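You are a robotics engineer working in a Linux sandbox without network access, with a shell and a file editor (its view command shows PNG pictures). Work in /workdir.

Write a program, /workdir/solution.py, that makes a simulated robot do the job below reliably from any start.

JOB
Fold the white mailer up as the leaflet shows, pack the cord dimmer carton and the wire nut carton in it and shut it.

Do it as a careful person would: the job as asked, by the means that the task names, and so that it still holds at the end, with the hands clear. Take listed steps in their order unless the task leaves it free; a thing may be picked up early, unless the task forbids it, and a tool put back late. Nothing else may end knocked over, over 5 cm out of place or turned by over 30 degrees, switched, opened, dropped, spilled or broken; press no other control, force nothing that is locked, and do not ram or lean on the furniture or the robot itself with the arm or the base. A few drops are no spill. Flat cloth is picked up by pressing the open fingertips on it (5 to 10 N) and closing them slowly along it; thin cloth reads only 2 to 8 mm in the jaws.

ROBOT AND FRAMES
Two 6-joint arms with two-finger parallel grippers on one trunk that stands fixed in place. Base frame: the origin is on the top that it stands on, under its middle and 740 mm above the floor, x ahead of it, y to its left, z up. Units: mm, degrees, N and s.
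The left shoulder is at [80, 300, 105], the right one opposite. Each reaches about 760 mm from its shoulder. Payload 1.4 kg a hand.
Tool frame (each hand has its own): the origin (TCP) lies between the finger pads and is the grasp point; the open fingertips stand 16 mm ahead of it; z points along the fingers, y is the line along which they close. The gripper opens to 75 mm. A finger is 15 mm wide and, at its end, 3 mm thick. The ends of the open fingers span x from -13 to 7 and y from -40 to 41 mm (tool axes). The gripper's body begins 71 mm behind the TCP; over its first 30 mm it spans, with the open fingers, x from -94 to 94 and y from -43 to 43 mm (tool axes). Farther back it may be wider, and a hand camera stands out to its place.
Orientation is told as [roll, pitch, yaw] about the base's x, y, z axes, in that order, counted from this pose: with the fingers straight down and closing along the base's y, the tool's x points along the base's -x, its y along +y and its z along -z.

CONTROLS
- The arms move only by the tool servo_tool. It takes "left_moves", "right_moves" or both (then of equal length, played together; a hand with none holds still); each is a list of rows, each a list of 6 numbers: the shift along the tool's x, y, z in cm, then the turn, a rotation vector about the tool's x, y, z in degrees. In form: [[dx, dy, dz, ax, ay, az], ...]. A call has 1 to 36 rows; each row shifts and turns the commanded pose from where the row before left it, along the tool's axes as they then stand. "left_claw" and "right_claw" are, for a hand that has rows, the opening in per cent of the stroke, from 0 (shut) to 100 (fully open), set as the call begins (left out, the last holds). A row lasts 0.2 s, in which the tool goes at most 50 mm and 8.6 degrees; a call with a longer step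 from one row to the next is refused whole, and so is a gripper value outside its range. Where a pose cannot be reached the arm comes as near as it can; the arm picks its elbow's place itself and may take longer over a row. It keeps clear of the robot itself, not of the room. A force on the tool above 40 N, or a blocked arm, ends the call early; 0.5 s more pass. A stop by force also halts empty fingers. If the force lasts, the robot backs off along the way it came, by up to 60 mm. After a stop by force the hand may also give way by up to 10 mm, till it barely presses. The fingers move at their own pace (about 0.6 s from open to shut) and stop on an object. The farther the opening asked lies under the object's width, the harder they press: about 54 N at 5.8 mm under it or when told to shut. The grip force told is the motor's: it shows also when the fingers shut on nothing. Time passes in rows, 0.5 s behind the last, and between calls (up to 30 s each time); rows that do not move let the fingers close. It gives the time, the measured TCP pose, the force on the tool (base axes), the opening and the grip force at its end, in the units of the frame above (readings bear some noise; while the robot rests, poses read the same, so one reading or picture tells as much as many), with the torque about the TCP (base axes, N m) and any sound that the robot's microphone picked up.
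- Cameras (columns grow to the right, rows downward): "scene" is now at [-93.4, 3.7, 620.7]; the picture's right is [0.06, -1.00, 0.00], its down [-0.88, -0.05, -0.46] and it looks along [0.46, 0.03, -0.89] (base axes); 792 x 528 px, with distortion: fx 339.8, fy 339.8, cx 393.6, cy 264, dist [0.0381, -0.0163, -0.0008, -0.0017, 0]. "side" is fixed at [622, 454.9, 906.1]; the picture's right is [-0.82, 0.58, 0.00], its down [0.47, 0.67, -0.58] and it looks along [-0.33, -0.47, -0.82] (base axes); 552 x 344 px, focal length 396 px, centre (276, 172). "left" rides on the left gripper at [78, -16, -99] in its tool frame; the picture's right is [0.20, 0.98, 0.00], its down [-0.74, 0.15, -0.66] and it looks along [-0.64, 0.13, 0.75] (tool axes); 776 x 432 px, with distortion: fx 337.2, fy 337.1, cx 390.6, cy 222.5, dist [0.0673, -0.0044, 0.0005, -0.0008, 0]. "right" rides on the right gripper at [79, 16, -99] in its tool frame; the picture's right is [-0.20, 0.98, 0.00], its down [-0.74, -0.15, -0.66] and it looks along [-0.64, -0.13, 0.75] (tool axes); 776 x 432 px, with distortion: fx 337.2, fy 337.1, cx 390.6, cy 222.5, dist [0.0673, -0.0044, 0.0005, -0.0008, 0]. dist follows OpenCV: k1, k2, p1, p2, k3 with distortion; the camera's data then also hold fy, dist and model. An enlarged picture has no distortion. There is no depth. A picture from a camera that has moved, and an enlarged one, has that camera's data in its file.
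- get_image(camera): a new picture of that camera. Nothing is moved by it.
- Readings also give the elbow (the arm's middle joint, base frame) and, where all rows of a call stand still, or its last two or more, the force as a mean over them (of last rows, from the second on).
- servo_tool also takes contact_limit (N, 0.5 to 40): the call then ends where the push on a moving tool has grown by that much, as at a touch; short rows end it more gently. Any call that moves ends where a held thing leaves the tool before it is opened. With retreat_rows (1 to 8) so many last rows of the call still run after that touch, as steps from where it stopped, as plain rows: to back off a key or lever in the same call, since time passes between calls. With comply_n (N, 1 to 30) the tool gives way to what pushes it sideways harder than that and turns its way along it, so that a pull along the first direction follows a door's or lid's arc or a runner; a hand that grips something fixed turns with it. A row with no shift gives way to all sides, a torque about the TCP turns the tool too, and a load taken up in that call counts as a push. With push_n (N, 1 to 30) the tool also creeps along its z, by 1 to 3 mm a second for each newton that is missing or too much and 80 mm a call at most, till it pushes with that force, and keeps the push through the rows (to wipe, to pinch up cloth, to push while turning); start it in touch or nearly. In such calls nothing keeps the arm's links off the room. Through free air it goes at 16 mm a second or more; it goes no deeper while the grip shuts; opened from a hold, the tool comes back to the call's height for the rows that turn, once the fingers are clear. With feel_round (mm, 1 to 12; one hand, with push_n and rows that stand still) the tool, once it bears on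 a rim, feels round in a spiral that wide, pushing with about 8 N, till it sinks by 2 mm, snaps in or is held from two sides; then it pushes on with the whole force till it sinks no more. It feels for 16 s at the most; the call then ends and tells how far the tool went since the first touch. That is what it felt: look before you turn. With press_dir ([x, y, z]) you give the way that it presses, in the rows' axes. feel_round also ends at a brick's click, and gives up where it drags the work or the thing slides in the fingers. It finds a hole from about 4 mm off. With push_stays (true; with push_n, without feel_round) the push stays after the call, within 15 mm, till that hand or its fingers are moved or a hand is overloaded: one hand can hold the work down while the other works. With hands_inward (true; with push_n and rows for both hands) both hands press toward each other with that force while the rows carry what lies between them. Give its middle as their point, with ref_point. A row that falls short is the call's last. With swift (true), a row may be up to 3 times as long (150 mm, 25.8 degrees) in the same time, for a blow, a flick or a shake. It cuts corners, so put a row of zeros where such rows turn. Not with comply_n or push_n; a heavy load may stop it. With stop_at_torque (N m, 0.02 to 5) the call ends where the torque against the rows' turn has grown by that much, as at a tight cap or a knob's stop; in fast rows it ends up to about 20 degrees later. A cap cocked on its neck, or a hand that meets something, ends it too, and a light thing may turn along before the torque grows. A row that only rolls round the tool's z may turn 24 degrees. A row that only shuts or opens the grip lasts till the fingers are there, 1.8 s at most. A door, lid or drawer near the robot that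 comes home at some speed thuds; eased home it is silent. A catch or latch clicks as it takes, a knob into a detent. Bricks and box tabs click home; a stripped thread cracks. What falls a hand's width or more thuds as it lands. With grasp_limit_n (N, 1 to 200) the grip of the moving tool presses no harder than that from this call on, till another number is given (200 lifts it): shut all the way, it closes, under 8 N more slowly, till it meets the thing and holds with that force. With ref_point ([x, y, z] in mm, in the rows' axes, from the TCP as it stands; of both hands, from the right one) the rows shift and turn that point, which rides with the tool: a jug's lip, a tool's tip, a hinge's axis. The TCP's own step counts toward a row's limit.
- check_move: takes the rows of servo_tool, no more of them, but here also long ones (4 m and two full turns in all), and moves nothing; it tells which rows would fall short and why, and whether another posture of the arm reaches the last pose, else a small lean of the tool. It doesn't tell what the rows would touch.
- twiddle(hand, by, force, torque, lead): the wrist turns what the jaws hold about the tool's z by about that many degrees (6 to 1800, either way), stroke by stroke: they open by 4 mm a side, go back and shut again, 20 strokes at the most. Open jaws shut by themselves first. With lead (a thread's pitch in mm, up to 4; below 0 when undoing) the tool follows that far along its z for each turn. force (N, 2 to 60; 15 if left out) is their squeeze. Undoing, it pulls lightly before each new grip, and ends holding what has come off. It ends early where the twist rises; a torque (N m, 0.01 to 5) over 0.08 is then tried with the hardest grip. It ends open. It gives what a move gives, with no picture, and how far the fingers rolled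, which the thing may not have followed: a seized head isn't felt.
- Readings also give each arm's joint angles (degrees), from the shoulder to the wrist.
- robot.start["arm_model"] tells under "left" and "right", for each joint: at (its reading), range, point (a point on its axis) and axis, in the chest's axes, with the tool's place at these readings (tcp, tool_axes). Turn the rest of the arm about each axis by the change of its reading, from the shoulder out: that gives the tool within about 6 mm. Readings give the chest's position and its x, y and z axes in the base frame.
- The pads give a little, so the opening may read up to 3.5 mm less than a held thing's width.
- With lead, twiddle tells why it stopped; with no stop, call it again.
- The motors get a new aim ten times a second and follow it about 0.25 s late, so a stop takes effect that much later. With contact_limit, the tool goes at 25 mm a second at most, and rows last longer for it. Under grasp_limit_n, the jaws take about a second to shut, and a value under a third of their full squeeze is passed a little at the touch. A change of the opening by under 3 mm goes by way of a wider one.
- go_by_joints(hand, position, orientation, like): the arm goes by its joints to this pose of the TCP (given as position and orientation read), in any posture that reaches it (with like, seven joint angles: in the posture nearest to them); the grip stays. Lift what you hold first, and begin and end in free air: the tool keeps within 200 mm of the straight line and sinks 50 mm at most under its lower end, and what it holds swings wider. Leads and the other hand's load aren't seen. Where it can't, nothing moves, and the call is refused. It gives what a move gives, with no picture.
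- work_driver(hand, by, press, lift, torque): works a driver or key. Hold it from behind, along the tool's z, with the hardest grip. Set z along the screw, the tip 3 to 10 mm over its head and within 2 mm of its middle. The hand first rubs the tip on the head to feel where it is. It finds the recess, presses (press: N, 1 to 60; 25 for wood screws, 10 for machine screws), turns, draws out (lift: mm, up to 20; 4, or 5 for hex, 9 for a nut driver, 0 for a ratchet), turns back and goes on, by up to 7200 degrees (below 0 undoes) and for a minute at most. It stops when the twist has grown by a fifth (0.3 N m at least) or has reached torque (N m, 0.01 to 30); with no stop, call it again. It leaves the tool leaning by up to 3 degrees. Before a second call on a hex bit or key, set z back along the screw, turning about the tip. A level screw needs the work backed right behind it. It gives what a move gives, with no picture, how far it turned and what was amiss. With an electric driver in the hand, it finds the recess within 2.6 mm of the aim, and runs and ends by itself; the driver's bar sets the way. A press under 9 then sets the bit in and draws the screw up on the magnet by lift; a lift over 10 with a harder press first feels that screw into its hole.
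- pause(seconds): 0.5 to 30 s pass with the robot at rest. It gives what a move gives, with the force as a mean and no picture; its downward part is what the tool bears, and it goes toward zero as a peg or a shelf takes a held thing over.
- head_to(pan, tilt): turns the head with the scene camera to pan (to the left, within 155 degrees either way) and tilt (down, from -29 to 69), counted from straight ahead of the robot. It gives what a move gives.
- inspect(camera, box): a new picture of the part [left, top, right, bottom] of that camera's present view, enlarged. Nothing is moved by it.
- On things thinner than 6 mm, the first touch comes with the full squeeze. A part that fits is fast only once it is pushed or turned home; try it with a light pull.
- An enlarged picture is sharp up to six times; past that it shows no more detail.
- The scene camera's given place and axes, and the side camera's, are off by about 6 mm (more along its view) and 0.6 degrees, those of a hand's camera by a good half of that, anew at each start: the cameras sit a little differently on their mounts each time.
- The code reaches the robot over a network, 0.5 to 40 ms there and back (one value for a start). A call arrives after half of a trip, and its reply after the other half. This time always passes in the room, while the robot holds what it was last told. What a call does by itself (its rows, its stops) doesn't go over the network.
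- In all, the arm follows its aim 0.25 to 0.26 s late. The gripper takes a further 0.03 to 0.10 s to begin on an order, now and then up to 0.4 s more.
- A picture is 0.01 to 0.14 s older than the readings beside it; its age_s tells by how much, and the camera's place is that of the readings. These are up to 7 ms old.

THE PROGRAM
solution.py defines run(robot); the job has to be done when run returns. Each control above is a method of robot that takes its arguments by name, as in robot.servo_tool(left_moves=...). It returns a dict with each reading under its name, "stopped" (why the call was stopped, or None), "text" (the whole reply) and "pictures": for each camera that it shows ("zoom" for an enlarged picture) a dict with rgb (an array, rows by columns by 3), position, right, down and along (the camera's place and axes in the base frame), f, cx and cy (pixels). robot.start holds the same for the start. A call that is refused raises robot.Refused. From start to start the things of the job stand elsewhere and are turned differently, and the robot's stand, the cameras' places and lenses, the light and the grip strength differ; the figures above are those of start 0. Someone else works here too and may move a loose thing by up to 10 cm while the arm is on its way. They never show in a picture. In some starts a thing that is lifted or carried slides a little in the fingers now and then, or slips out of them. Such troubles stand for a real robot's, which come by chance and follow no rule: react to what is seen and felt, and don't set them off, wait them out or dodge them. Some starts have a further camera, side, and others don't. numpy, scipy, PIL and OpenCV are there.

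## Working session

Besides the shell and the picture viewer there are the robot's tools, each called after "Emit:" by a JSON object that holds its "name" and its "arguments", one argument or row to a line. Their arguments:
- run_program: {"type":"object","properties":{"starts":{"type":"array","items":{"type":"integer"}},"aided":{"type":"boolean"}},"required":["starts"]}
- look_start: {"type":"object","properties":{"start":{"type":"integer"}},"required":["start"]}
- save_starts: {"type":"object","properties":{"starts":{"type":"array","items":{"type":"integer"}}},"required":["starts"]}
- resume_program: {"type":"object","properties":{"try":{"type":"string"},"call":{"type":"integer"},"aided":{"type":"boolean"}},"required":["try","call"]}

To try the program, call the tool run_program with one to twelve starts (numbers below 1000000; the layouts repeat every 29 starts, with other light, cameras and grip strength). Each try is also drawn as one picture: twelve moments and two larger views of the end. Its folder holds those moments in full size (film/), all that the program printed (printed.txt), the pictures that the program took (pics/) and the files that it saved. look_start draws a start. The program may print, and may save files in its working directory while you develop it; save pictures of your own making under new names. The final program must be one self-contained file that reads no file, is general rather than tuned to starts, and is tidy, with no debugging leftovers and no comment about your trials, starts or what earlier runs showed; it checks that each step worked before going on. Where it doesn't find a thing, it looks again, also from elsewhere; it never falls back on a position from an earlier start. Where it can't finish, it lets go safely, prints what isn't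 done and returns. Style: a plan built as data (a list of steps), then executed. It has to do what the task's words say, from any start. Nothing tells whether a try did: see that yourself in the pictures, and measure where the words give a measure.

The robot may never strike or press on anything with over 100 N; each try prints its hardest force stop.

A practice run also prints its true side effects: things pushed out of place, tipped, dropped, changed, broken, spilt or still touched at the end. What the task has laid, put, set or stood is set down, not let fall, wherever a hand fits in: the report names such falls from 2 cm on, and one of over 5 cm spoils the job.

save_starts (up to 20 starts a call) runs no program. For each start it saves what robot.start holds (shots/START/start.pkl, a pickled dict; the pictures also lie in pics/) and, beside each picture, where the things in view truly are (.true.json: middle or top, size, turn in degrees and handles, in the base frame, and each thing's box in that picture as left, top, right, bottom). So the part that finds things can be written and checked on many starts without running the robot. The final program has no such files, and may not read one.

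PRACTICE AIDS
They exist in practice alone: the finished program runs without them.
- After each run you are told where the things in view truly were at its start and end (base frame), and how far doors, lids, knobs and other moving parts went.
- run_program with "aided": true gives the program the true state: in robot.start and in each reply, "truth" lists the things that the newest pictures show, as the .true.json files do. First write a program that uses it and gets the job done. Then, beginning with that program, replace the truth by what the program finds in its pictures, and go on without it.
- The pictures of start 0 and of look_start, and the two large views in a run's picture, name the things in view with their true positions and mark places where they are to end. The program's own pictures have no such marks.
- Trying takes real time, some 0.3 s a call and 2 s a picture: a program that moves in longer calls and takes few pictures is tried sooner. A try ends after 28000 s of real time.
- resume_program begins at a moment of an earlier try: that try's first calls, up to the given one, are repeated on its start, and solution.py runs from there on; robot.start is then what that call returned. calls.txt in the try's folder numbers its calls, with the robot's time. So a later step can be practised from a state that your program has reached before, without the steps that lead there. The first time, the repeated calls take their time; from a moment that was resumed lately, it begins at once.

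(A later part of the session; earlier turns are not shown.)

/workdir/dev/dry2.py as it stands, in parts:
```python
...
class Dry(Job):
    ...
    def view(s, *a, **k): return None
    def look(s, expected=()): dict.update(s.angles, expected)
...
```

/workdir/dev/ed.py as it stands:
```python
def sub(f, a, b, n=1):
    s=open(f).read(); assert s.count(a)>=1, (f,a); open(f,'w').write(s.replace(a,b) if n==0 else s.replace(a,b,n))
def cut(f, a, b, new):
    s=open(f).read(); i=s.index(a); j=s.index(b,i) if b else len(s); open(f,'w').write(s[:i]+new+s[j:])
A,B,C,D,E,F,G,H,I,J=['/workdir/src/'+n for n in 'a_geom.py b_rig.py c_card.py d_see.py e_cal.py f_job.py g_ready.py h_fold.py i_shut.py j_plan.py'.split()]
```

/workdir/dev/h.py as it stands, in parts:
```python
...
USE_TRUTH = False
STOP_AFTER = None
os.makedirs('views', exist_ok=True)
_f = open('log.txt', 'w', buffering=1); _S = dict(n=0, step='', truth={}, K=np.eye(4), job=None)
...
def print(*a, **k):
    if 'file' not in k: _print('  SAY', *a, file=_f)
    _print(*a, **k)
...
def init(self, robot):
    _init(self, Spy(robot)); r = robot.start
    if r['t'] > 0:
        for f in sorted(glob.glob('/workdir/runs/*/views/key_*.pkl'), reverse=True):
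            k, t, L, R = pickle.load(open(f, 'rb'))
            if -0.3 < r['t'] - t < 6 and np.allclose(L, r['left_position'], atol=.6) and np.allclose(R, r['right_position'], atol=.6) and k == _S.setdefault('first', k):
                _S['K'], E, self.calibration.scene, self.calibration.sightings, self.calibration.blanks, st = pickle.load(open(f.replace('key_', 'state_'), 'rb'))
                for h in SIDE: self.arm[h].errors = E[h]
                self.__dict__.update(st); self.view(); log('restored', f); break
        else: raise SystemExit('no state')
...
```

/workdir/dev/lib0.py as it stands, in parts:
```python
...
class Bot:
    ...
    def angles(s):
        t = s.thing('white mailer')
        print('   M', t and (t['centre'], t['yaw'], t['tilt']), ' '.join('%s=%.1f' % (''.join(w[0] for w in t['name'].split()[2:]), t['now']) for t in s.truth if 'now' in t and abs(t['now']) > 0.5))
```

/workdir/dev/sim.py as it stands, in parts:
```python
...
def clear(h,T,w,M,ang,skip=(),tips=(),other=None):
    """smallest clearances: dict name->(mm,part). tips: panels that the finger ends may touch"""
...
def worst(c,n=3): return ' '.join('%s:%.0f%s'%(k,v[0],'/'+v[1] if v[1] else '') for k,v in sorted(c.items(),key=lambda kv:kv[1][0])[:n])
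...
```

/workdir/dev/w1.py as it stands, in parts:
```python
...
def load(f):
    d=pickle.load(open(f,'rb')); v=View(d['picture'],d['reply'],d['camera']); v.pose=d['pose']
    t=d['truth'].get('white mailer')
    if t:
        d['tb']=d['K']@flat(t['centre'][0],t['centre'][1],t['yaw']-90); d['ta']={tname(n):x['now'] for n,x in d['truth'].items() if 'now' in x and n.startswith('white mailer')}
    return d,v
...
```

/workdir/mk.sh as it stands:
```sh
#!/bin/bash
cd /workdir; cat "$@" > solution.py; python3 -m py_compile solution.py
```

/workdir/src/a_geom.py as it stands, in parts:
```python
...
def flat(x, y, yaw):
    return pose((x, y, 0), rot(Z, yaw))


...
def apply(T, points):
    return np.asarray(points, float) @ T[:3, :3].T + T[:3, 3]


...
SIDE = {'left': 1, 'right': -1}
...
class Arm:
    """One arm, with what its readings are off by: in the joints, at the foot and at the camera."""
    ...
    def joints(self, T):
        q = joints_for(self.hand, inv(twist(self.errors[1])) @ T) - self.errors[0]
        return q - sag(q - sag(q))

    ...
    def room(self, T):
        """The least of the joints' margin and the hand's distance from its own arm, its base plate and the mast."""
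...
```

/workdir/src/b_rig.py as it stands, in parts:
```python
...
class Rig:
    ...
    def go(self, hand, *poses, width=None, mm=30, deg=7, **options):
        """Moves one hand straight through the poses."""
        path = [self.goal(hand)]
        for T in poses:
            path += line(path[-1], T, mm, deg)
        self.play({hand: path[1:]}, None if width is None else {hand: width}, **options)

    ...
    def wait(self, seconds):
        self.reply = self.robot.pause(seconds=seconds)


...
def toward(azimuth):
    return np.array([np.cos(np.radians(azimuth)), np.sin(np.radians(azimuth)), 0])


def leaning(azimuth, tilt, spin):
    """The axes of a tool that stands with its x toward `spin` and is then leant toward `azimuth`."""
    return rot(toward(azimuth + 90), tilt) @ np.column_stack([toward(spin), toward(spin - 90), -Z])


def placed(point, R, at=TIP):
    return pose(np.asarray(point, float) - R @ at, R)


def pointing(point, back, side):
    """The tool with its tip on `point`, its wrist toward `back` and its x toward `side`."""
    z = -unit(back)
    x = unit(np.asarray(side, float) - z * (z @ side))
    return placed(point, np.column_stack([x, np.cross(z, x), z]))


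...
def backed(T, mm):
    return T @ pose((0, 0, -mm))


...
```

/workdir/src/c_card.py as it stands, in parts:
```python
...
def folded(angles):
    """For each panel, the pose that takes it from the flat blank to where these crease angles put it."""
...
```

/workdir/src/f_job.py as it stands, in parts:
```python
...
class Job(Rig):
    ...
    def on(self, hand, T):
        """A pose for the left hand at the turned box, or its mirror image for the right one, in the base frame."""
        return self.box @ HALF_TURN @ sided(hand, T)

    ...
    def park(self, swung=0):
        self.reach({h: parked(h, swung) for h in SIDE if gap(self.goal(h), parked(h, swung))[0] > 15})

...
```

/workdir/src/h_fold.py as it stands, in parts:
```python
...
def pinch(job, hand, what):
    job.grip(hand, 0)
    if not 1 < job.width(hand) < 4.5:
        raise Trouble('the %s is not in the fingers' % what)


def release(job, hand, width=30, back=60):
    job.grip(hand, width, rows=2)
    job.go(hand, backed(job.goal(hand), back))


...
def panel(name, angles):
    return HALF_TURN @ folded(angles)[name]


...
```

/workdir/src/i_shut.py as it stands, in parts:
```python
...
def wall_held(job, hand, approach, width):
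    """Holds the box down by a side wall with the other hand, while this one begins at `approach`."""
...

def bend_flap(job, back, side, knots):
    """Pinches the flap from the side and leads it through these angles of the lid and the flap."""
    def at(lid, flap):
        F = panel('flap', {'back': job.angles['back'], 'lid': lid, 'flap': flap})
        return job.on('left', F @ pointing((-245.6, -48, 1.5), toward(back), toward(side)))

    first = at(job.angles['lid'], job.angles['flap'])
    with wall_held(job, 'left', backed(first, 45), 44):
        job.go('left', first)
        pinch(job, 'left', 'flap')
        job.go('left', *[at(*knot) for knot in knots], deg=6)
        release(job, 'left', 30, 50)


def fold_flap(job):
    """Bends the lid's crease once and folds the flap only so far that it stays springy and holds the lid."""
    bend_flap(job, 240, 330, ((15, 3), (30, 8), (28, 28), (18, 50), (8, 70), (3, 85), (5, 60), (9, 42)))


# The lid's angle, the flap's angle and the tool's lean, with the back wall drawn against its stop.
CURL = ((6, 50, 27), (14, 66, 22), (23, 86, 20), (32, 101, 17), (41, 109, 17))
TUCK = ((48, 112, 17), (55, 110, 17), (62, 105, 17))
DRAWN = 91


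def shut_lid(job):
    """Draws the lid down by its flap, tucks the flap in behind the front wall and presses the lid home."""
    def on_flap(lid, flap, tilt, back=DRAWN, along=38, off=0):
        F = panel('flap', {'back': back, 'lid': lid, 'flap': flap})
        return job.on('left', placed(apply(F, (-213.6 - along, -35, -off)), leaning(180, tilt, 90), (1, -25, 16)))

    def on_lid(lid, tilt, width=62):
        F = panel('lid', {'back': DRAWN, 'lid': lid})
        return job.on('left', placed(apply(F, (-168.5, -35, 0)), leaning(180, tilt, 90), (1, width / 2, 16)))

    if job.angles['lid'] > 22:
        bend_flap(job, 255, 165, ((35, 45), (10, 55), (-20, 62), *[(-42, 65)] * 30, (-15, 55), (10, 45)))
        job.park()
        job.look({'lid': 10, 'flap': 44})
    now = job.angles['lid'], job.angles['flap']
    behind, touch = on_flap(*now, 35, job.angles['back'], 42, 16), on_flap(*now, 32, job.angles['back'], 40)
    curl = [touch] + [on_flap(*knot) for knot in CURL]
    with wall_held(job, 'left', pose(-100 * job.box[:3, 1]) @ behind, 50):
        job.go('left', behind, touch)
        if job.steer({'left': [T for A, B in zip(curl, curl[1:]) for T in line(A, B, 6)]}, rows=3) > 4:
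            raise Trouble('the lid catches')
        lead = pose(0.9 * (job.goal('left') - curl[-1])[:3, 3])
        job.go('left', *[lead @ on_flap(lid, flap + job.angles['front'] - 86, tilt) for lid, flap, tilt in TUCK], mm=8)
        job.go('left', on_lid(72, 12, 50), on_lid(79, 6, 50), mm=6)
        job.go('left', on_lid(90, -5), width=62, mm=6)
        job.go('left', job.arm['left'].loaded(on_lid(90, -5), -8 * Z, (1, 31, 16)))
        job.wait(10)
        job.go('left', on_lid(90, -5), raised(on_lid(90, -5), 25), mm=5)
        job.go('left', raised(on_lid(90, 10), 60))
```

```bash
cd /workdir; cat > /tmp/t.py <<'EOF'
exec(open('/workdir/dev/sim.py').read())
HALF=flat(0,0,180)
base={'front':86,'back':85}
for h in SIDE: base.update({h+' front ear':89,h+' back ear':89,h+' outer':90,h+' top':90,h+' inner':90,h+' wing':92})
arm=Arm('left')
res=[]
def mk(M,az,tilt,spin):
    def at(lid,flap,under=0,out=0):
        F=HALF@folded({'back':85,'lid':lid,'flap':flap})['flap']
        return M@HALF@placed(apply(F,(-245.6,-72.7-out,3+under)),leaning(az,tilt,spin),(7,0,-4))
    return at
ks=[(60,42,25,40),(60,42,25),(57,38),(35,30),(10,25),(-20,22),(-40,20),(-15,30),(15,38,10),(15,38,10,40)]
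for x0 in (252,285,305):
  M=flat(x0,0,180)
  for az in range(50,131,10):
    for tilt in (45,52,60):
      for ds in (180,150,210):
        at=mk(M,az,tilt,az+ds)
        m=[arm.room(at(*k)) for k in ks]
        res.append((x0,round(min(m)),az,tilt,az+ds,np.round(m)))
for x0 in (252,285,305):
    for r in sorted([r for r in res if r[0]==x0],key=lambda r:-r[1])[:6]: print(r)
for az,tilt,spin in ((90,55,270),(80,52,230),(70,52,220)):
  M=flat(285,0,180); at=mk(M,az,tilt,spin); print(az,tilt,spin)
  for k in ks: print('  ',k,worst(clear('left',at(*k),0,M,{**base,'lid':k[0],'flap':k[1]}),4), arm.joints(at(*k)).round())
EOF
python3 /tmp/t.py
```

```text
(252, 25, 80, 60, 230, array([28., 25., 29., 29., 28., 27., 26., 28., 28., 25.]))
(252, 23, 90, 45, 240, array([25., 23., 23., 28., 33., 32., 33., 32., 31., 30.]))
(252, 22, 80, 52, 230, array([30., 29., 34., 37., 29., 23., 22., 24., 34., 23.]))
(252, 20, 90, 52, 240, array([22., 20., 22., 27., 33., 38., 37., 37., 31., 34.]))
(252, 19, 80, 45, 230, array([32., 32., 37., 33., 25., 20., 19., 21., 30., 21.]))
(252, 15, 90, 60, 240, array([18., 15., 20., 25., 31., 30., 29., 30., 28., 28.]))
(285, 28, 90, 45, 240, array([31., 28., 28., 31., 33., 29., 29., 30., 34., 29.]))
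(285, 27, 90, 52, 240, array([28., 27., 27., 31., 35., 35., 35., 36., 34., 34.]))
(285, 22, 90, 60, 240, array([25., 22., 25., 29., 30., 29., 29., 29., 31., 28.]))
(285, 20, 80, 60, 230, array([28., 29., 29., 28., 28., 22., 20., 24., 28., 23.]))
(285, 17, 80, 52, 230, array([36., 36., 37., 36., 26., 19., 17., 20., 31., 21.]))
(285, 14, 80, 45, 230, array([39., 39., 42., 32., 22., 16., 14., 17., 27., 20.]))
(305, 30, 90, 52, 240, array([33., 30., 30., 33., 37., 33., 32., 34., 35., 33.]))
(305, 26, 90, 45, 240, array([36., 30., 30., 33., 32., 27., 26., 28., 36., 29.]))
(305, 26, 90, 60, 240, array([28., 26., 27., 31., 30., 29., 29., 29., 30., 28.]))
(305, 16, 80, 60, 260, array([28., 16., 16., 20., 24., 22., 20., 24., 23., 22.]))
(305, 16, 80, 60, 230, array([28., 28., 28., 28., 28., 19., 16., 21., 28., 21.]))
(305, 16, 100, 45, 250, array([28., 16., 16., 19., 23., 27., 29., 26., 22., 32.]))
90 55 270
   (60, 42, 25, 40) front:13/f+0 joints:14 left outer:14/f-0 left top:14/f+0 [  8. -15. 154.  29.  36. 104.]
   (60, 42, 25) joints:-5 left top:2/f-0 left outer:3/f+0 front:3/f+0 [ 21. -16. 156.  12.  40. 123.]
   (57, 38) joints:-5 flap:1/f+0 lid:21/f-1 left wing:24/f-0 [ 21. -22. 151.  23.  40. 123.]
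   (35, 30) joints:-1 flap:-1/f-0 left wing:18/f-0 lid:21/f-0 [ 18. -17. 138.  35.  38. 119.]
   (10, 25) flap:-1/f-0 joints:4 lid:12/f-0 left wing:14/f-0 [ 14.  -6. 122.  44.  37. 114.]
   (-20, 22) flap:-1/f+0 lid:9/f+0 joints:9 left wing:14/f+0 [ 11.   9. 107.  47.  36. 109.]
   (-40, 20) flap:-1/f+0 lid:10/f+0 joints:11 left wing:15/f+0 [ 10.  19.  99.  47.  36. 107.]
   (-15, 30) flap:-1/f-0 joints:8 lid:8/f-0 left wing:14/f+0 [ 12.   6. 110.  47.  36. 110.]
   (15, 38, 10) joints:2 flap:5/f-0 left wing:10/f-0 lid:24/f-0 [ 16. -11. 130.  39.  38. 116.]
   (15, 38, 10, 40) joints:17 left wing:27/f-0 flap:29/f-0 lid:33/f-0 [  6.  -9. 128.  52.  35. 101.]
80 52 230
   (60, 42, 25, 40) front:13/f+0 left outer:13/f-0 left top:14/f-0 left front ear:17/f-0 [ 10.  -1. 138.  43.  38.  60.]
   (60, 42, 25) left wing:3/f-0 left top:3/f+0 left inner:5/f+0 left outer:5/f+0 [ 19.  -2. 139.  30.  39.  75.]
   (57, 38) flap:-1/f-0 left wing:11/f-0 lid:14/f-1 left top:36/f+0 [ 19.  -6. 134.  39.  39.  75.]
   (35, 30) flap:-1/f-0 lid:8/f-0 left wing:10/f-0 joints:36 [ 17.  -2. 120.  52.  38.  72.]
   (10, 25) flap:-1/f-0 lid:7/f+0 left wing:12/f-0 joints:26 [ 14.   9. 103.  62.  38.  67.]
   (-20, 22) flap:-1/f+0 lid:11/f+0 left wing:16/f+0 joints:19 [12. 24. 84. 69. 38. 63.]
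   (-40, 20) flap:-1/f+0 lid:17/f+0 joints:17 left wing:21/f+0 [11. 34. 73. 71. 38. 61.]
   (-15, 30) flap:-1/f-0 lid:10/f+0 left wing:15/f+0 joints:20 [12. 21. 88. 68. 38. 64.]
   (15, 38, 10) flap:2/f-0 left wing:7/f-0 lid:12/f-0 joints:31 [ 15.   4. 112.  57.  38.  69.]
   (15, 38, 10, 40) joints:21 left wing:26/f-0 flap:30/f-0 lid:35/f-0 [  8.   5. 111.  67.  38.  56.]
70 52 220
   (60, 42, 25, 40) left outer:13/f-0 left top:13/f-0 front:13/f-0 left front ear:17/f-0 [ 11.   8. 129.  54.  39.  46.]
   (60, 42, 25) left wing:0/f-0 left top:3/f+0 left inner:5/f+0 left outer:5/f+0 [ 20.   7. 129.  43.  38.  60.]
   (57, 38) flap:-1/f-0 left wing:7/f-0 lid:10/f-1 joints:36 [ 20.   3. 125.  52.  38.  60.]
   (35, 30) flap:-1/f-0 lid:5/f-0 left wing:7/f-0 joints:23 [ 18.   7. 111.  65.  38.  56.]
   (10, 25) flap:-1/f-0 lid:6/f+0 left wing:11/f-0 joints:12 [15. 18. 92. 76. 38. 52.]
   (-20, 22) flap:-1/f+0 joints:2 lid:11/f+0 left wing:16/f+0 [13. 34. 68. 86. 38. 48.]
   (-40, 20) joints:-3 flap:-1/f-0 lid:15/f+0 left wing:22/f+0 [12. 46. 53. 91. 38. 46.]
   (-15, 30) flap:-1/f-0 joints:4 lid:10/f+0 left wing:15/f+0 [13. 30. 74. 84. 38. 49.]
   (15, 38, 10) flap:2/f-0 left wing:5/f-0 lid:7/f-0 joints:18 [ 16.  13. 101.  70.  38.  54.]
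   (15, 38, 10, 40) joints:9 left wing:26/f-0 flap:32/f-0 lid:36/f-0 [  9.  14. 101.  79.  39.  43.]
```

```bash
cd /workdir; cat dev/w1.py; cat dev/w3.py; ls runs/071_start36/views | grep -v -E "key|state" | tail -14
```

```text
exec(open('/workdir/dev/L.py').read())
import sys
def tname(n): return n[13:].replace(' wall top', ' top').replace('lid wing', 'wing').replace(' wall', '').replace('tuck ', '')
def load(f):
    d=pickle.load(open(f,'rb')); v=View(d['picture'],d['reply'],d['camera']); v.pose=d['pose']
    t=d['truth'].get('white mailer')
    if t:
        d['tb']=d['K']@flat(t['centre'][0],t['centre'][1],t['yaw']-90); d['ta']={tname(n):x['now'] for n,x in d['truth'].items() if 'now' in x and n.startswith('white mailer')}
    return d,v
if __name__=='__main__':
    ims=[]
    for f in sys.argv[1:]:
        d,v=load(f); im=overlay(v,d['tb'],d['ta']); im[(v.edge_distances.min(0)==0)&(im[...,1]>0)]=(255,200,0); cv2.putText(im,f[-16:-4]+' '+d['step'],(5,20),0,.6,(0,255,0),2); ims.append(im)
    montage(ims,2)
import sys; argv=sys.argv; __name__='x'; exec(open('/workdir/dev/w1.py').read())
def short(n): return ''.join(w[:2] for w in n.split())
ims=[]; prev={}; rnd=np.random.default_rng(1); _tr=trace
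def trace(*a,**k):
    global ON; r=_tr(*a,**k); ON=r[2]; return r
for f in argv[1:]:
    d,v=load(f); ex=d.get('expected') or {}; job=Job.__new__(Job); job.angles=Counter(d['angles']); job.angles.update({c:prev.get(c,0)-a for c,a in job.angles.items() if c in ex}); prev=d['ta']; job.box=d['tb']@flat(*rnd.uniform(-1,1,3)*[40,40,12]); t=time.process_time()
    ok=job.measure(v,ex); A=job.angles
    print(f[5:-4].replace('/views/',' '),d['step'][:14],ok,'%.2f n%d'%(ON.mean(),len(ON)),untwist(inv(d['tb'])@job.box)[[0,1,5]].round(1),' '.join('%s=%.1f/%.1f'%(short(c),A[c],a) for c,a in d['ta'].items() if c in ex or abs(A[c]-a)>2),'%.1fs'%(time.process_time()-t))
    im=overlay(v,job.box,A); ims.append(im)
montage(ims[-6:],2)
057_confirm.pkl
058_look.pkl
059_confirm.pkl
060_look.pkl
061_look.pkl
062_confirm.pkl
063_look.pkl
064_confirm.pkl
065_look.pkl
066_look.pkl
067_confirm.pkl
068_look.pkl
069_confirm.pkl
070_look.pkl
```

```bash
cd /workdir; python3 dev/w1.py runs/071_start36/views/061_look.pkl runs/071_start36/views/066_look.pkl
```

```text
(no output)
```

View /workdir/pics/t.png

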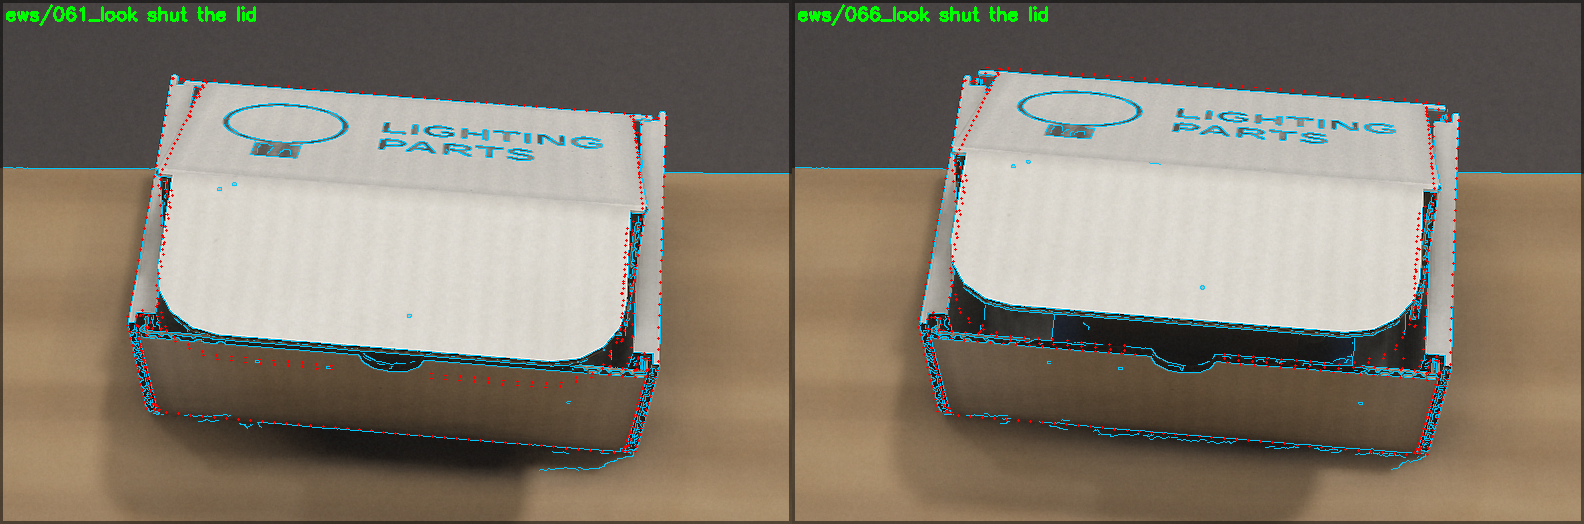

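```bash
cd /workdir; cat > /tmp/e.py <<'EOF'
exec(open('/workdir/dev/ed.py').read())
cut(I, "def bend_flap(", "# The lid's angle, the flap's angle", '''def fold_flap(job):
    """Bends the lid's crease once and folds the flap only so far that it stays springy and holds the lid."""
    def at(lid, flap):
        F = panel('flap', {'back': job.angles['back'], 'lid': lid, 'flap': flap})
        return job.on('left', F @ pointing((-245.6, -48, 1.5), toward(240), toward(330)))

    first = at(job.angles['lid'], job.angles['flap'])
    with wall_held(job, 'left', backed(first, 50), 44):
        job.go('left', first)
        pinch(job, 'left', 'flap')
        knots = (15, 3), (30, 8), (28, 28), (18, 50), (8, 70), (3, 85), (5, 60), (9, 42)
        job.go('left', *[at(*knot) for knot in knots], deg=6)
        release(job, 'left', 30, 50)


def open_lid(job):
    """Hooks a fingertip under the flap from the side and bends the lid back, so that it stands up again."""
    def at(lid, flap, under=0, out=0):
        F = panel('flap', {'back': job.angles['back'], 'lid': lid, 'flap': flap})
        return job.on('left', placed(apply(F, (-245.6, -72.7 - out, 3 + under)), leaning(90, 52, 240), (7, 0, -4)))

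    now = job.angles['lid'], job.angles['flap']
    with wall_held(job, 'left', at(*now, 14, 45), 0):
        job.go('left', at(*now, 14), *[at(*knot) for knot in np.linspace(now, (-45, now[1] - 20), 12)], mm=12)
        job.wait(8)
        job.go('left', *[at(*knot) for knot in np.linspace((-40, now[1] - 20), (20, now[1]), 6)], at(20, now[1], 0, 45))


''')
cut(I, "    if job.angles['lid'] > 22:", "    now = job.angles['lid'], job.angles['flap']\n    behind", """    if job.angles['lid'] > 25:
        open_lid(job)
        job.park()
        job.look({'lid': 10, 'flap': 40})
""")
EOF
python3 /tmp/e.py; python3 dev/dry2.py all 7 | tail -5; python3 dev/dry2.py all 6 | tail -5; grep -E " (79[4-9]|80[0-9])\.[0-9] s" runs/071_start36/calls.txt
```

```text
  fold the flap                                   18 s  (cpu 0.4)
  shut the lid                                    36 s  (cpu 0.4)
  x                                                0 s  (cpu 0.0)
  shut the lid                                    63 s  (cpu 0.8)
555.3000000000005 267
  shut the lid                                    36 s  (cpu 0.3)
  x                                                0 s  (cpu 0.0)
   margin 37.1 room -16 left 13 23 [-11. -30. 138.  51.  70.  11.] wall_held 48
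  shut the lid                                    64 s  (cpu 0.7)
554.0000000000006 262
426 794.0 s servo_tool
427 795.1 s servo_tool
428 796.5 s servo_tool
429 799.3 s servo_tool
430 799.4 s inspect
431 801.5 s inspect
432 809.1 s servo_tool
433 809.2 s inspect
```

```bash
cd /workdir; cat > /tmp/e.py <<'EOF'
exec(open('/workdir/dev/ed.py').read())
sub('/workdir/dev/h.py', "    if r['t'] > 0:\n", """    if r['t'] > 0 and FORCE:
        _S['first'] = FORCE[1]
        _S['K'], E, self.calibration.scene, self.calibration.sightings, self.calibration.blanks, st = pickle.load(open('/workdir/runs/%s/views/state_%02d.pkl' % FORCE[:2], 'rb'))
        for h in SIDE: self.arm[h].errors = E[h]
        st.pop('aim'); self.__dict__.update(st); self.view(); self.look(FORCE[2]); self.look(FORCE[2])
    elif r['t'] > 0:
""")
sub('/workdir/dev/h.py', "STOP_AFTER = None\n", "STOP_AFTER = FORCE = None\n")
EOF
python3 /tmp/e.py; echo "FORCE = ('071_start36', 23, {'back': 91, 'lid': 91, 'flap': 88})" > /tmp/force.py; ./mk.sh src/*.py dev/h.py /tmp/force.py
```

```text
(no output)
```

Emit:
{"name": "run_program", "arguments": {
  "starts": [58,60,62,63,66,68,69,71,72,73,74,76],
  "aided": true
}}

```text
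start 58: the program ran to its end; ended at 695 s after 381 calls; force stops 2, the hardest at 40 N; side effects: none; picture: runs/072_start58/film.png
truly, at the start (base frame, mm): white mailer middle [172.0, 8.0, 2.0], turned 101.0 degrees; cord dimmer carton middle [195.0, 359.0, 9.0], turned -64.0 degrees; white mailer inside top [168.0, 7.0, 3.0], turned 101.0 degrees; wire nut carton middle [300.0, -334.0, 9.0], turned -130.0 degrees; white mailer left inner wall middle [209.0, -177.0, 2.0], turned to -0.0 degrees (shut 90.0, open 0.0); white mailer right front ear middle [232.0, 129.0, 2.0], turned to -0.0 degrees (shut 90.0, open 0.0); white mailer left wall top middle [202.0, -144.0, 2.0], turned to -0.0 degrees (shut 90.0, open 0.0); white mailer left front ear middle [273.0, -82.0, 2.0], turned to -0.0 degrees (shut 90.0, open 0.0); white mailer left outer wall middle [195.0, -110.0, 2.0], turned to -0.0 degrees (shut 90.0, open 0.0); white mailer right inner wall middle [136.0, 193.0, 2.0], turned to -0.0 degrees (shut 90.0, open 0.0); white mailer right wall top middle [142.0, 160.0, 2.0], turned to -0.0 degrees (shut 90.0, open 0.0); white mailer right outer wall middle [149.0, 126.0, 2.0], turned to -0.0 degrees (shut 90.0, open 0.0); white mailer front wall middle [253.0, 24.0, 2.0], turned to 0.0 degrees (shut 90.0, open 0.0); white mailer left back ear middle [113.0, -113.0, 2.0], turned to 0.0 degrees (shut 90.0, open 0.0); white mailer right back ear middle [71.0, 98.0, 2.0], turned to 0.0 degrees (shut 90.0, open 0.0); white mailer left lid wing middle [30.0, -122.0, 2.0], turned to 0.0 degrees (shut 90.0, open 0.0)
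truly, at the end (base frame, mm): white mailer middle [281.0, 2.0, 2.0], turned -90.0 degrees; cord dimmer carton middle [278.0, 2.0, 12.0], turned -90.0 degrees; white mailer inside top [285.0, 2.0, 3.0], turned -90.0 degrees; wire nut carton middle [277.0, 2.0, 30.0], turned -90.0 degrees; white mailer left wall top middle [280.0, 88.0, 65.0], turned to 87.4 degrees (shut 90.0, open 0.0); white mailer right wall top middle [281.0, -83.0, 64.0], turned to 93.1 degrees (shut 90.0, open 0.0); white mailer left outer wall middle [280.0, 91.0, 33.0], turned to 89.6 degrees (shut 90.0, open 0.0); white mailer right outer wall middle [281.0, -86.0, 33.0], turned to 89.6 degrees (shut 90.0, open 0.0); white mailer left front ear middle [249.0, 87.0, 34.0], turned to 89.4 degrees (shut 90.0, open 0.0); white mailer right front ear middle [249.0, -83.0, 34.0], turned to 89.4 degrees (shut 90.0, open 0.0); white mailer left inner wall middle [280.0, 84.0, 34.0], turned to 91.9 degrees (shut 90.0, open 0.0); white mailer left lid wing middle [282.0, 79.0, 39.0], turned to 90.8 degrees (shut 90.0, open 0.0); white mailer left back ear middle [309.0, 88.0, 31.0], turned to 89.5 degrees (shut 90.0, open 0.0); white mailer right inner wall middle [281.0, -79.0, 34.0], turned to 86.2 degrees (shut 90.0, open 0.0); white mailer right lid wing middle [282.0, -74.0, 39.0], turned to 90.4 degrees (shut 90.0, open 0.0); white mailer lid middle [281.0, 2.0, 62.0], turned to 91.4 degrees (shut 90.0, open 0.0)
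truly, parts that move: white mailer left inner wall turns from 90 (shut) to 0 (open) degrees: -0 at the start, -0 to 111.5 on the way, 91.9 at the end; white mailer right front ear turns from 90 (shut) to 0 (open) degrees: -0 at the start, -51 to 149.2 on the way, 89.4 at the end; white mailer left wall top turns from 90 (shut) to 0 (open) degrees: -0 at the start, -0.6 to 91.2 on the way, 87.4 at the end; white mailer left front ear turns from 90 (shut) to 0 (open) degrees: -0 at the start, -51 to 148.7 on the way, 89.4 at the end; white mailer left outer wall turns from 90 (shut) to 0 (open) degrees: -0 at the start, -4.4 to 91 on the way, 89.6 at the end; white mailer right inner wall turns from 90 (shut) to 0 (open) degrees: -0 at the start, -0 to 114.3 on the way, 86.2 at the end; white mailer right wall top turns from 90 (shut) to 0 (open) degrees: -0 at the start, -0.7 to 93.1 on the way, 93.1 at the end; white mailer right outer wall turns from 90 (shut) to 0 (open) degrees: -0 at the start, -4.6 to 90.4 on the way, 89.6 at the end
The mailer is folded, packed and shut.

start 60: the program ran to its end; ended at 735 s after 398 calls; force stops 0; side effects: none; picture: runs/072_start60/film.png
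truly, at the start (base frame, mm): white mailer middle [205.0, 102.0, 2.0], turned 120.0 degrees; cord dimmer carton middle [257.0, 592.0, 9.0], turned -60.0 degrees; white mailer inside top [201.0, 100.0, 3.0], turned 120.0 degrees; wire nut carton middle [238.0, -100.0, 9.0], turned -57.0 degrees; white mailer right front ear middle [222.0, 235.0, 2.0], turned to -0.0 degrees (shut 90.0, open 0.0); white mailer front wall middle [276.0, 143.0, 2.0], turned to 0.0 degrees (shut 90.0, open 0.0); white mailer left front ear middle [329.0, 49.0, 2.0], turned to -0.0 degrees (shut 90.0, open 0.0); white mailer left inner wall middle [298.0, -62.0, 2.0], turned to -0.0 degrees (shut 90.0, open 0.0); white mailer right outer wall middle [145.0, 206.0, 2.0], turned to -0.0 degrees (shut 90.0, open 0.0); white mailer right wall top middle [128.0, 236.0, 2.0], turned to -0.0 degrees (shut 90.0, open 0.0); white mailer right inner wall middle [111.0, 265.0, 2.0], turned to -0.0 degrees (shut 90.0, open 0.0); white mailer left wall top middle [281.0, -33.0, 2.0], turned to -0.0 degrees (shut 90.0, open 0.0); white mailer left outer wall middle [264.0, -3.0, 2.0], turned to -0.0 degrees (shut 90.0, open 0.0); white mailer left back ear middle [187.0, -32.0, 2.0], turned to 0.0 degrees (shut 90.0, open 0.0); white mailer right back ear middle [80.0, 154.0, 2.0], turned to 0.0 degrees (shut 90.0, open 0.0); white mailer back wall middle [132.0, 60.0, 2.0], turned to -0.0 degrees (shut 90.0, open 0.0)
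truly, at the end (base frame, mm): white mailer middle [289.0, 2.0, 2.0], turned -90.0 degrees; cord dimmer carton middle [285.0, 1.0, 12.0], turned 90.0 degrees; white mailer inside top [293.0, 2.0, 3.0], turned -90.0 degrees; wire nut carton middle [286.0, 0.0, 30.0], turned 90.0 degrees; white mailer left wall top middle [289.0, 87.0, 65.0], turned to 88.4 degrees (shut 90.0, open 0.0); white mailer right wall top middle [290.0, -83.0, 64.0], turned to 94.2 degrees (shut 90.0, open 0.0); white mailer left outer wall middle [289.0, 90.0, 33.0], turned to 89.6 degrees (shut 90.0, open 0.0); white mailer left front ear middle [258.0, 87.0, 33.0], turned to 89.4 degrees (shut 90.0, open 0.0); white mailer left inner wall middle [289.0, 83.0, 34.0], turned to 91.0 degrees (shut 90.0, open 0.0); white mailer right outer wall middle [290.0, -87.0, 33.0], turned to 89.6 degrees (shut 90.0, open 0.0); white mailer left lid wing middle [291.0, 79.0, 39.0], turned to 90.3 degrees (shut 90.0, open 0.0); white mailer left back ear middle [317.0, 87.0, 31.0], turned to 89.5 degrees (shut 90.0, open 0.0); white mailer right front ear middle [258.0, -83.0, 33.0], turned to 89.4 degrees (shut 90.0, open 0.0); white mailer right inner wall middle [290.0, -80.0, 33.0], turned to 85.2 degrees (shut 90.0, open 0.0); white mailer right lid wing middle [291.0, -75.0, 39.0], turned to 90.3 degrees (shut 90.0, open 0.0); white mailer right back ear middle [318.0, -83.0, 31.0], turned to 89.5 degrees (shut 90.0, open 0.0)
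truly, parts that move: white mailer right front ear turns from 90 (shut) to 0 (open) degrees: -0 at the start, -35.3 to 148.3 on the way, 89.4 at the end; white mailer front wall turns from 90 (shut) to 0 (open) degrees: 0 at the start, -23.2 to 150.4 on the way, 85 at the end; white mailer left front ear turns from 90 (shut) to 0 (open) degrees: -0 at the start, -35.3 to 148.4 on the way, 89.4 at the end; white mailer left inner wall turns from 90 (shut) to 0 (open) degrees: -0 at the start, -0 to 110.5 on the way, 91 at the end; white mailer right outer wall turns from 90 (shut) to 0 (open) degrees: -0 at the start, -3.5 to 90.4 on the way, 89.6 at the end; white mailer right wall top turns from 90 (shut) to 0 (open) degrees: -0 at the start, -0.6 to 94.5 on the way, 94.2 at the end; white mailer right inner wall turns from 90 (shut) to 0 (open) degrees: -0 at the start, -0 to 112.9 on the way, 85.2 at the end; white mailer left wall top turns from 90 (shut) to 0 (open) degrees: -0 at the start, -0.6 to 91.5 on the way, 88.4 at the end
The mailer is folded, packed and shut.

start 62: the program ran to its end; ended at 720 s after 387 calls; force stops 0; side effects: none; picture: runs/072_start62/film.png
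truly, at the start (base frame, mm): white mailer middle [190.0, 166.0, 2.0], turned 101.0 degrees; cord dimmer carton middle [276.0, 486.0, 9.0], turned 127.0 degrees; white mailer inside top [186.0, 165.0, 3.0], turned 101.0 degrees; wire nut carton middle [237.0, -121.0, 9.0], turned -156.0 degrees; white mailer right inner wall middle [155.0, 351.0, 2.0], turned to -0.0 degrees (shut 90.0, open 0.0); yellow t-shirt middle [0.0, 728.0, 35.0], its own corners (two of the hem, then the upper outer ends) [[27.0, 686.0, 1.0], [-10.0, 726.0, 1.0], [27.0, 841.0, 1.0], [36.0, 758.0, 1.0]], the middle of its top edge [21.0, 760.0, 58.0], 16% lying open; white mailer right wall top middle [162.0, 318.0, 2.0], turned to -0.0 degrees (shut 90.0, open 0.0); white mailer right outer wall middle [168.0, 284.0, 2.0], turned to -0.0 degrees (shut 90.0, open 0.0); white mailer right front ear middle [251.0, 286.0, 2.0], turned to -0.0 degrees (shut 90.0, open 0.0); white mailer right back ear middle [90.0, 256.0, 2.0], turned to 0.0 degrees (shut 90.0, open 0.0); white mailer left inner wall middle [225.0, -20.0, 2.0], turned to -0.0 degrees (shut 90.0, open 0.0); white mailer right lid wing middle [10.0, 234.0, 2.0], turned to 0.0 degrees (shut 90.0, open 0.0); white mailer left wall top middle [219.0, 13.0, 2.0], turned to -0.0 degrees (shut 90.0, open 0.0); white mailer front wall middle [272.0, 181.0, 2.0], turned to 0.0 degrees (shut 90.0, open 0.0); white mailer left front ear middle [290.0, 75.0, 2.0], turned to -0.0 degrees (shut 90.0, open 0.0); white mailer left outer wall middle [213.0, 48.0, 2.0], turned to -0.0 degrees (shut 90.0, open 0.0)
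truly, at the end (base frame, mm): white mailer middle [293.0, 5.0, 2.0], turned -88.0 degrees; cord dimmer carton middle [290.0, 5.0, 12.0], turned 92.0 degrees; white mailer inside top [297.0, 5.0, 3.0], turned -88.0 degrees; wire nut carton middle [289.0, 3.0, 30.0], turned 92.0 degrees; white mailer right wall top middle [296.0, -80.0, 64.0], turned to 92.2 degrees (shut 90.0, open 0.0); white mailer left wall top middle [290.0, 90.0, 65.0], turned to 89.8 degrees (shut 90.0, open 0.0); white mailer right outer wall middle [296.0, -83.0, 33.0], turned to 89.6 degrees (shut 90.0, open 0.0); white mailer right front ear middle [264.0, -81.0, 34.0], turned to 89.4 degrees (shut 90.0, open 0.0); white mailer left outer wall middle [290.0, 94.0, 33.0], turned to 89.6 degrees (shut 90.0, open 0.0); white mailer left front ear middle [258.0, 89.0, 34.0], turned to 89.4 degrees (shut 90.0, open 0.0); white mailer right inner wall middle [296.0, -76.0, 34.0], turned to 87.1 degrees (shut 90.0, open 0.0); white mailer left inner wall middle [290.0, 87.0, 34.0], turned to 89.5 degrees (shut 90.0, open 0.0); white mailer right lid wing middle [297.0, -71.0, 39.0], turned to 90.9 degrees (shut 90.0, open 0.0); white mailer left lid wing middle [292.0, 82.0, 39.0], turned to 90.7 degrees (shut 90.0, open 0.0); white mailer left back ear middle [318.0, 91.0, 31.0], turned to 89.5 degrees (shut 90.0, open 0.0); white mailer right back ear middle [324.0, -79.0, 31.0], turned to 89.5 degrees (shut 90.0, open 0.0)
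truly, parts that move: white mailer right inner wall turns from 90 (shut) to 0 (open) degrees: -0 at the start, -0 to 111.9 on the way, 87.1 at the end; white mailer right wall top turns from 90 (shut) to 0 (open) degrees: -0 at the start, -0.6 to 92.2 on the way, 92.2 at the end; white mailer right outer wall turns from 90 (shut) to 0 (open) degrees: -0 at the start, -4.6 to 90.4 on the way, 89.6 at the end; white mailer right front ear turns from 90 (shut) to 0 (open) degrees: -0 at the start, -34.8 to 148.7 on the way, 89.4 at the end; white mailer right back ear turns from 90 (shut) to 0 (open) degrees: 0 at the start, 0 to 145.6 on the way, 89.5 at the end; white mailer left inner wall turns from 90 (shut) to 0 (open) degrees: -0 at the start, -0 to 113.1 on the way, 89.5 at the end; white mailer right lid wing turns from 90 (shut) to 0 (open) degrees: 0 at the start, 0 to 172 on the way, 90.9 at the end; white mailer left wall top turns from 90 (shut) to 0 (open) degrees: -0 at the start, -0.6 to 91.4 on the way, 89.8 at the end
The mailer is folded, packed and shut.

start 63: the program ran to its end; ended at 740 s after 426 calls; force stops 1, the hardest at 40 N; side effects: none; picture: runs/072_start63/film.png
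truly, at the start (base frame, mm): white mailer middle [183.0, 28.0, 2.0], turned 68.0 degrees; cord dimmer carton middle [253.0, 387.0, 9.0], turned 160.0 degrees; white mailer inside top [179.0, 29.0, 3.0], turned 68.0 degrees; wire nut carton middle [284.0, -208.0, 9.0], turned 105.0 degrees; white mailer right inner wall middle [253.0, 203.0, 2.0], turned to -0.0 degrees (shut 90.0, open 0.0); white mailer right wall top middle [241.0, 171.0, 2.0], turned to -0.0 degrees (shut 90.0, open 0.0); white mailer right front ear middle [299.0, 97.0, 2.0], turned to -0.0 degrees (shut 90.0, open 0.0); white mailer right outer wall middle [228.0, 139.0, 2.0], turned to -0.0 degrees (shut 90.0, open 0.0); white mailer left front ear middle [218.0, -102.0, 2.0], turned to -0.0 degrees (shut 90.0, open 0.0); white mailer right back ear middle [147.0, 158.0, 2.0], turned to 0.0 degrees (shut 90.0, open 0.0); white mailer left inner wall middle [112.0, -147.0, 2.0], turned to -0.0 degrees (shut 90.0, open 0.0); white mailer front wall middle [259.0, -3.0, 2.0], turned to 0.0 degrees (shut 90.0, open 0.0); white mailer left wall top middle [125.0, -116.0, 2.0], turned to -0.0 degrees (shut 90.0, open 0.0); white mailer left outer wall middle [138.0, -83.0, 2.0], turned to -0.0 degrees (shut 90.0, open 0.0); white mailer right lid wing middle [68.0, 182.0, 2.0], turned to 0.0 degrees (shut 90.0, open 0.0); white mailer back wall middle [106.0, 59.0, 2.0], turned to -0.0 degrees (shut 90.0, open 0.0)
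truly, at the end (base frame, mm): white mailer middle [291.0, 3.0, 2.0], turned -91.0 degrees; cord dimmer carton middle [285.0, 0.0, 12.0], turned 90.0 degrees; white mailer inside top [295.0, 3.0, 3.0], turned -91.0 degrees; white mailer left wall top middle [292.0, 88.0, 65.0], turned to 90.0 degrees (shut 90.0, open 0.0); white mailer right wall top middle [290.0, -82.0, 64.0], turned to 92.9 degrees (shut 90.0, open 0.0); white mailer left outer wall middle [292.0, 91.0, 33.0], turned to 89.6 degrees (shut 90.0, open 0.0); white mailer left front ear middle [260.0, 88.0, 34.0], turned to 89.4 degrees (shut 90.0, open 0.0); white mailer right outer wall middle [290.0, -86.0, 33.0], turned to 89.6 degrees (shut 90.0, open 0.0); white mailer right front ear middle [259.0, -82.0, 34.0], turned to 89.4 degrees (shut 90.0, open 0.0); white mailer left inner wall middle [292.0, 84.0, 34.0], turned to 89.3 degrees (shut 90.0, open 0.0); white mailer right inner wall middle [290.0, -79.0, 34.0], turned to 86.5 degrees (shut 90.0, open 0.0); white mailer left lid wing middle [294.0, 80.0, 39.0], turned to 90.4 degrees (shut 90.0, open 0.0); white mailer right lid wing middle [292.0, -74.0, 39.0], turned to 90.7 degrees (shut 90.0, open 0.0); white mailer right back ear middle [319.0, -83.0, 31.0], turned to 89.5 degrees (shut 90.0, open 0.0); white mailer left back ear middle [320.0, 88.0, 31.0], turned to 89.5 degrees (shut 90.0, open 0.0); white mailer lid middle [292.0, 3.0, 62.0], turned to 91.4 degrees (shut 90.0, open 0.0)
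truly, parts that move: white mailer right inner wall turns from 90 (shut) to 0 (open) degrees: -0 at the start, -0 to 111.1 on the way, 86.5 at the end; white mailer right wall top turns from 90 (shut) to 0 (open) degrees: -0 at the start, -0.7 to 93 on the way, 92.9 at the end; white mailer right front ear turns from 90 (shut) to 0 (open) degrees: -0 at the start, -45.5 to 148.7 on the way, 89.4 at the end; white mailer right outer wall turns from 90 (shut) to 0 (open) degrees: -0 at the start, -4.4 to 90.5 on the way, 89.6 at the end; white mailer left front ear turns from 90 (shut) to 0 (open) degrees: -0 at the start, -45.5 to 149.1 on the way, 89.4 at the end; white mailer right back ear turns from 90 (shut) to 0 (open) degrees: 0 at the start, 0 to 147.6 on the way, 89.5 at the end; white mailer left inner wall turns from 90 (shut) to 0 (open) degrees: -0 at the start, -0.1 to 112.7 on the way, 89.3 at the end; white mailer front wall turns from 90 (shut) to 0 (open) degrees: 0 at the start, -24.8 to 152.9 on the way, 84.5 at the end
make room by the wire nut carton: the wire nut carton is not in the fingers; trying again
draw the blank between the hands: the blank does not follow the fingers; trying again
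The mailer is folded, packed and shut.

start 66: the program ran to its end; ended at 707 s after 381 calls; force stops 0; side effects: none; picture: runs/072_start66/film.png
truly, at the start (base frame, mm): white mailer middle [220.0, 127.0, 2.0], turned 118.0 degrees; cord dimmer carton middle [178.0, 535.0, 9.0], turned 16.0 degrees; white mailer inside top [217.0, 126.0, 3.0], turned 118.0 degrees; wire nut carton middle [188.0, -189.0, 9.0], turned -55.0 degrees; white mailer right front ear middle [242.0, 261.0, 2.0], turned to -0.0 degrees (shut 90.0, open 0.0); white mailer front wall middle [293.0, 166.0, 2.0], turned to 0.0 degrees (shut 90.0, open 0.0); white mailer left front ear middle [343.0, 71.0, 2.0], turned to -0.0 degrees (shut 90.0, open 0.0); white mailer right outer wall middle [164.0, 233.0, 2.0], turned to -0.0 degrees (shut 90.0, open 0.0); white mailer right wall top middle [148.0, 264.0, 2.0], turned to -0.0 degrees (shut 90.0, open 0.0); white mailer right inner wall middle [132.0, 294.0, 2.0], turned to -0.0 degrees (shut 90.0, open 0.0); white mailer left inner wall middle [309.0, -39.0, 2.0], turned to -0.0 degrees (shut 90.0, open 0.0); white mailer left outer wall middle [277.0, 22.0, 2.0], turned to -0.0 degrees (shut 90.0, open 0.0); white mailer left wall top middle [293.0, -9.0, 2.0], turned to -0.0 degrees (shut 90.0, open 0.0); white mailer right back ear middle [98.0, 184.0, 2.0], turned to 0.0 degrees (shut 90.0, open 0.0); white mailer back wall middle [147.0, 88.0, 2.0], turned to -0.0 degrees (shut 90.0, open 0.0); white mailer left back ear middle [199.0, -6.0, 2.0], turned to 0.0 degrees (shut 90.0, open 0.0)
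truly, at the end (base frame, mm): white mailer middle [285.0, 4.0, 2.0], turned -91.0 degrees; cord dimmer carton middle [284.0, 5.0, 12.0], turned -91.0 degrees; white mailer inside top [289.0, 4.0, 3.0], turned -91.0 degrees; wire nut carton middle [282.0, 5.0, 30.0], turned 91.0 degrees; white mailer left wall top middle [286.0, 90.0, 65.0], turned to 89.2 degrees (shut 90.0, open 0.0); white mailer right wall top middle [284.0, -81.0, 64.0], turned to 94.4 degrees (shut 90.0, open 0.0); white mailer left outer wall middle [286.0, 93.0, 33.0], turned to 89.6 degrees (shut 90.0, open 0.0); white mailer left front ear middle [255.0, 90.0, 33.0], turned to 89.4 degrees (shut 90.0, open 0.0); white mailer right outer wall middle [284.0, -84.0, 33.0], turned to 89.6 degrees (shut 90.0, open 0.0); white mailer right front ear middle [253.0, -80.0, 33.0], turned to 89.4 degrees (shut 90.0, open 0.0); white mailer left inner wall middle [286.0, 86.0, 34.0], turned to 90.1 degrees (shut 90.0, open 0.0); white mailer left lid wing middle [288.0, 81.0, 39.0], turned to 90.6 degrees (shut 90.0, open 0.0); white mailer left back ear middle [315.0, 89.0, 31.0], turned to 89.5 degrees (shut 90.0, open 0.0); white mailer right inner wall middle [284.0, -77.0, 33.0], turned to 84.9 degrees (shut 90.0, open 0.0); white mailer right lid wing middle [286.0, -73.0, 39.0], turned to 90.2 degrees (shut 90.0, open 0.0); white mailer right back ear middle [313.0, -81.0, 31.0], turned to 89.5 degrees (shut 90.0, open 0.0)
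truly, parts that move: white mailer right front ear turns from 90 (shut) to 0 (open) degrees: -0 at the start, -45.8 to 148.9 on the way, 89.4 at the end; white mailer front wall turns from 90 (shut) to 0 (open) degrees: 0 at the start, -23.7 to 153 on the way, 85 at the end; white mailer left front ear turns from 90 (shut) to 0 (open) degrees: -0 at the start, -45.8 to 148.2 on the way, 89.4 at the end; white mailer right outer wall turns from 90 (shut) to 0 (open) degrees: -0 at the start, -4.2 to 90.4 on the way, 89.6 at the end; white mailer right wall top turns from 90 (shut) to 0 (open) degrees: -0 at the start, -0.8 to 94.8 on the way, 94.4 at the end; white mailer right inner wall turns from 90 (shut) to 0 (open) degrees: -0 at the start, -0 to 110.6 on the way, 84.9 at the end; white mailer left inner wall turns from 90 (shut) to 0 (open) degrees: -0 at the start, -0 to 111.2 on the way, 90.1 at the end; white mailer left outer wall turns from 90 (shut) to 0 (open) degrees: -0 at the start, -0.1 to 90.8 on the way, 89.6 at the end
The mailer is folded, packed and shut.

start 68: the program ran to its end; ended at 718 s after 394 calls; force stops 1, the hardest at 40 N; side effects: none; picture: runs/072_start68/film.png
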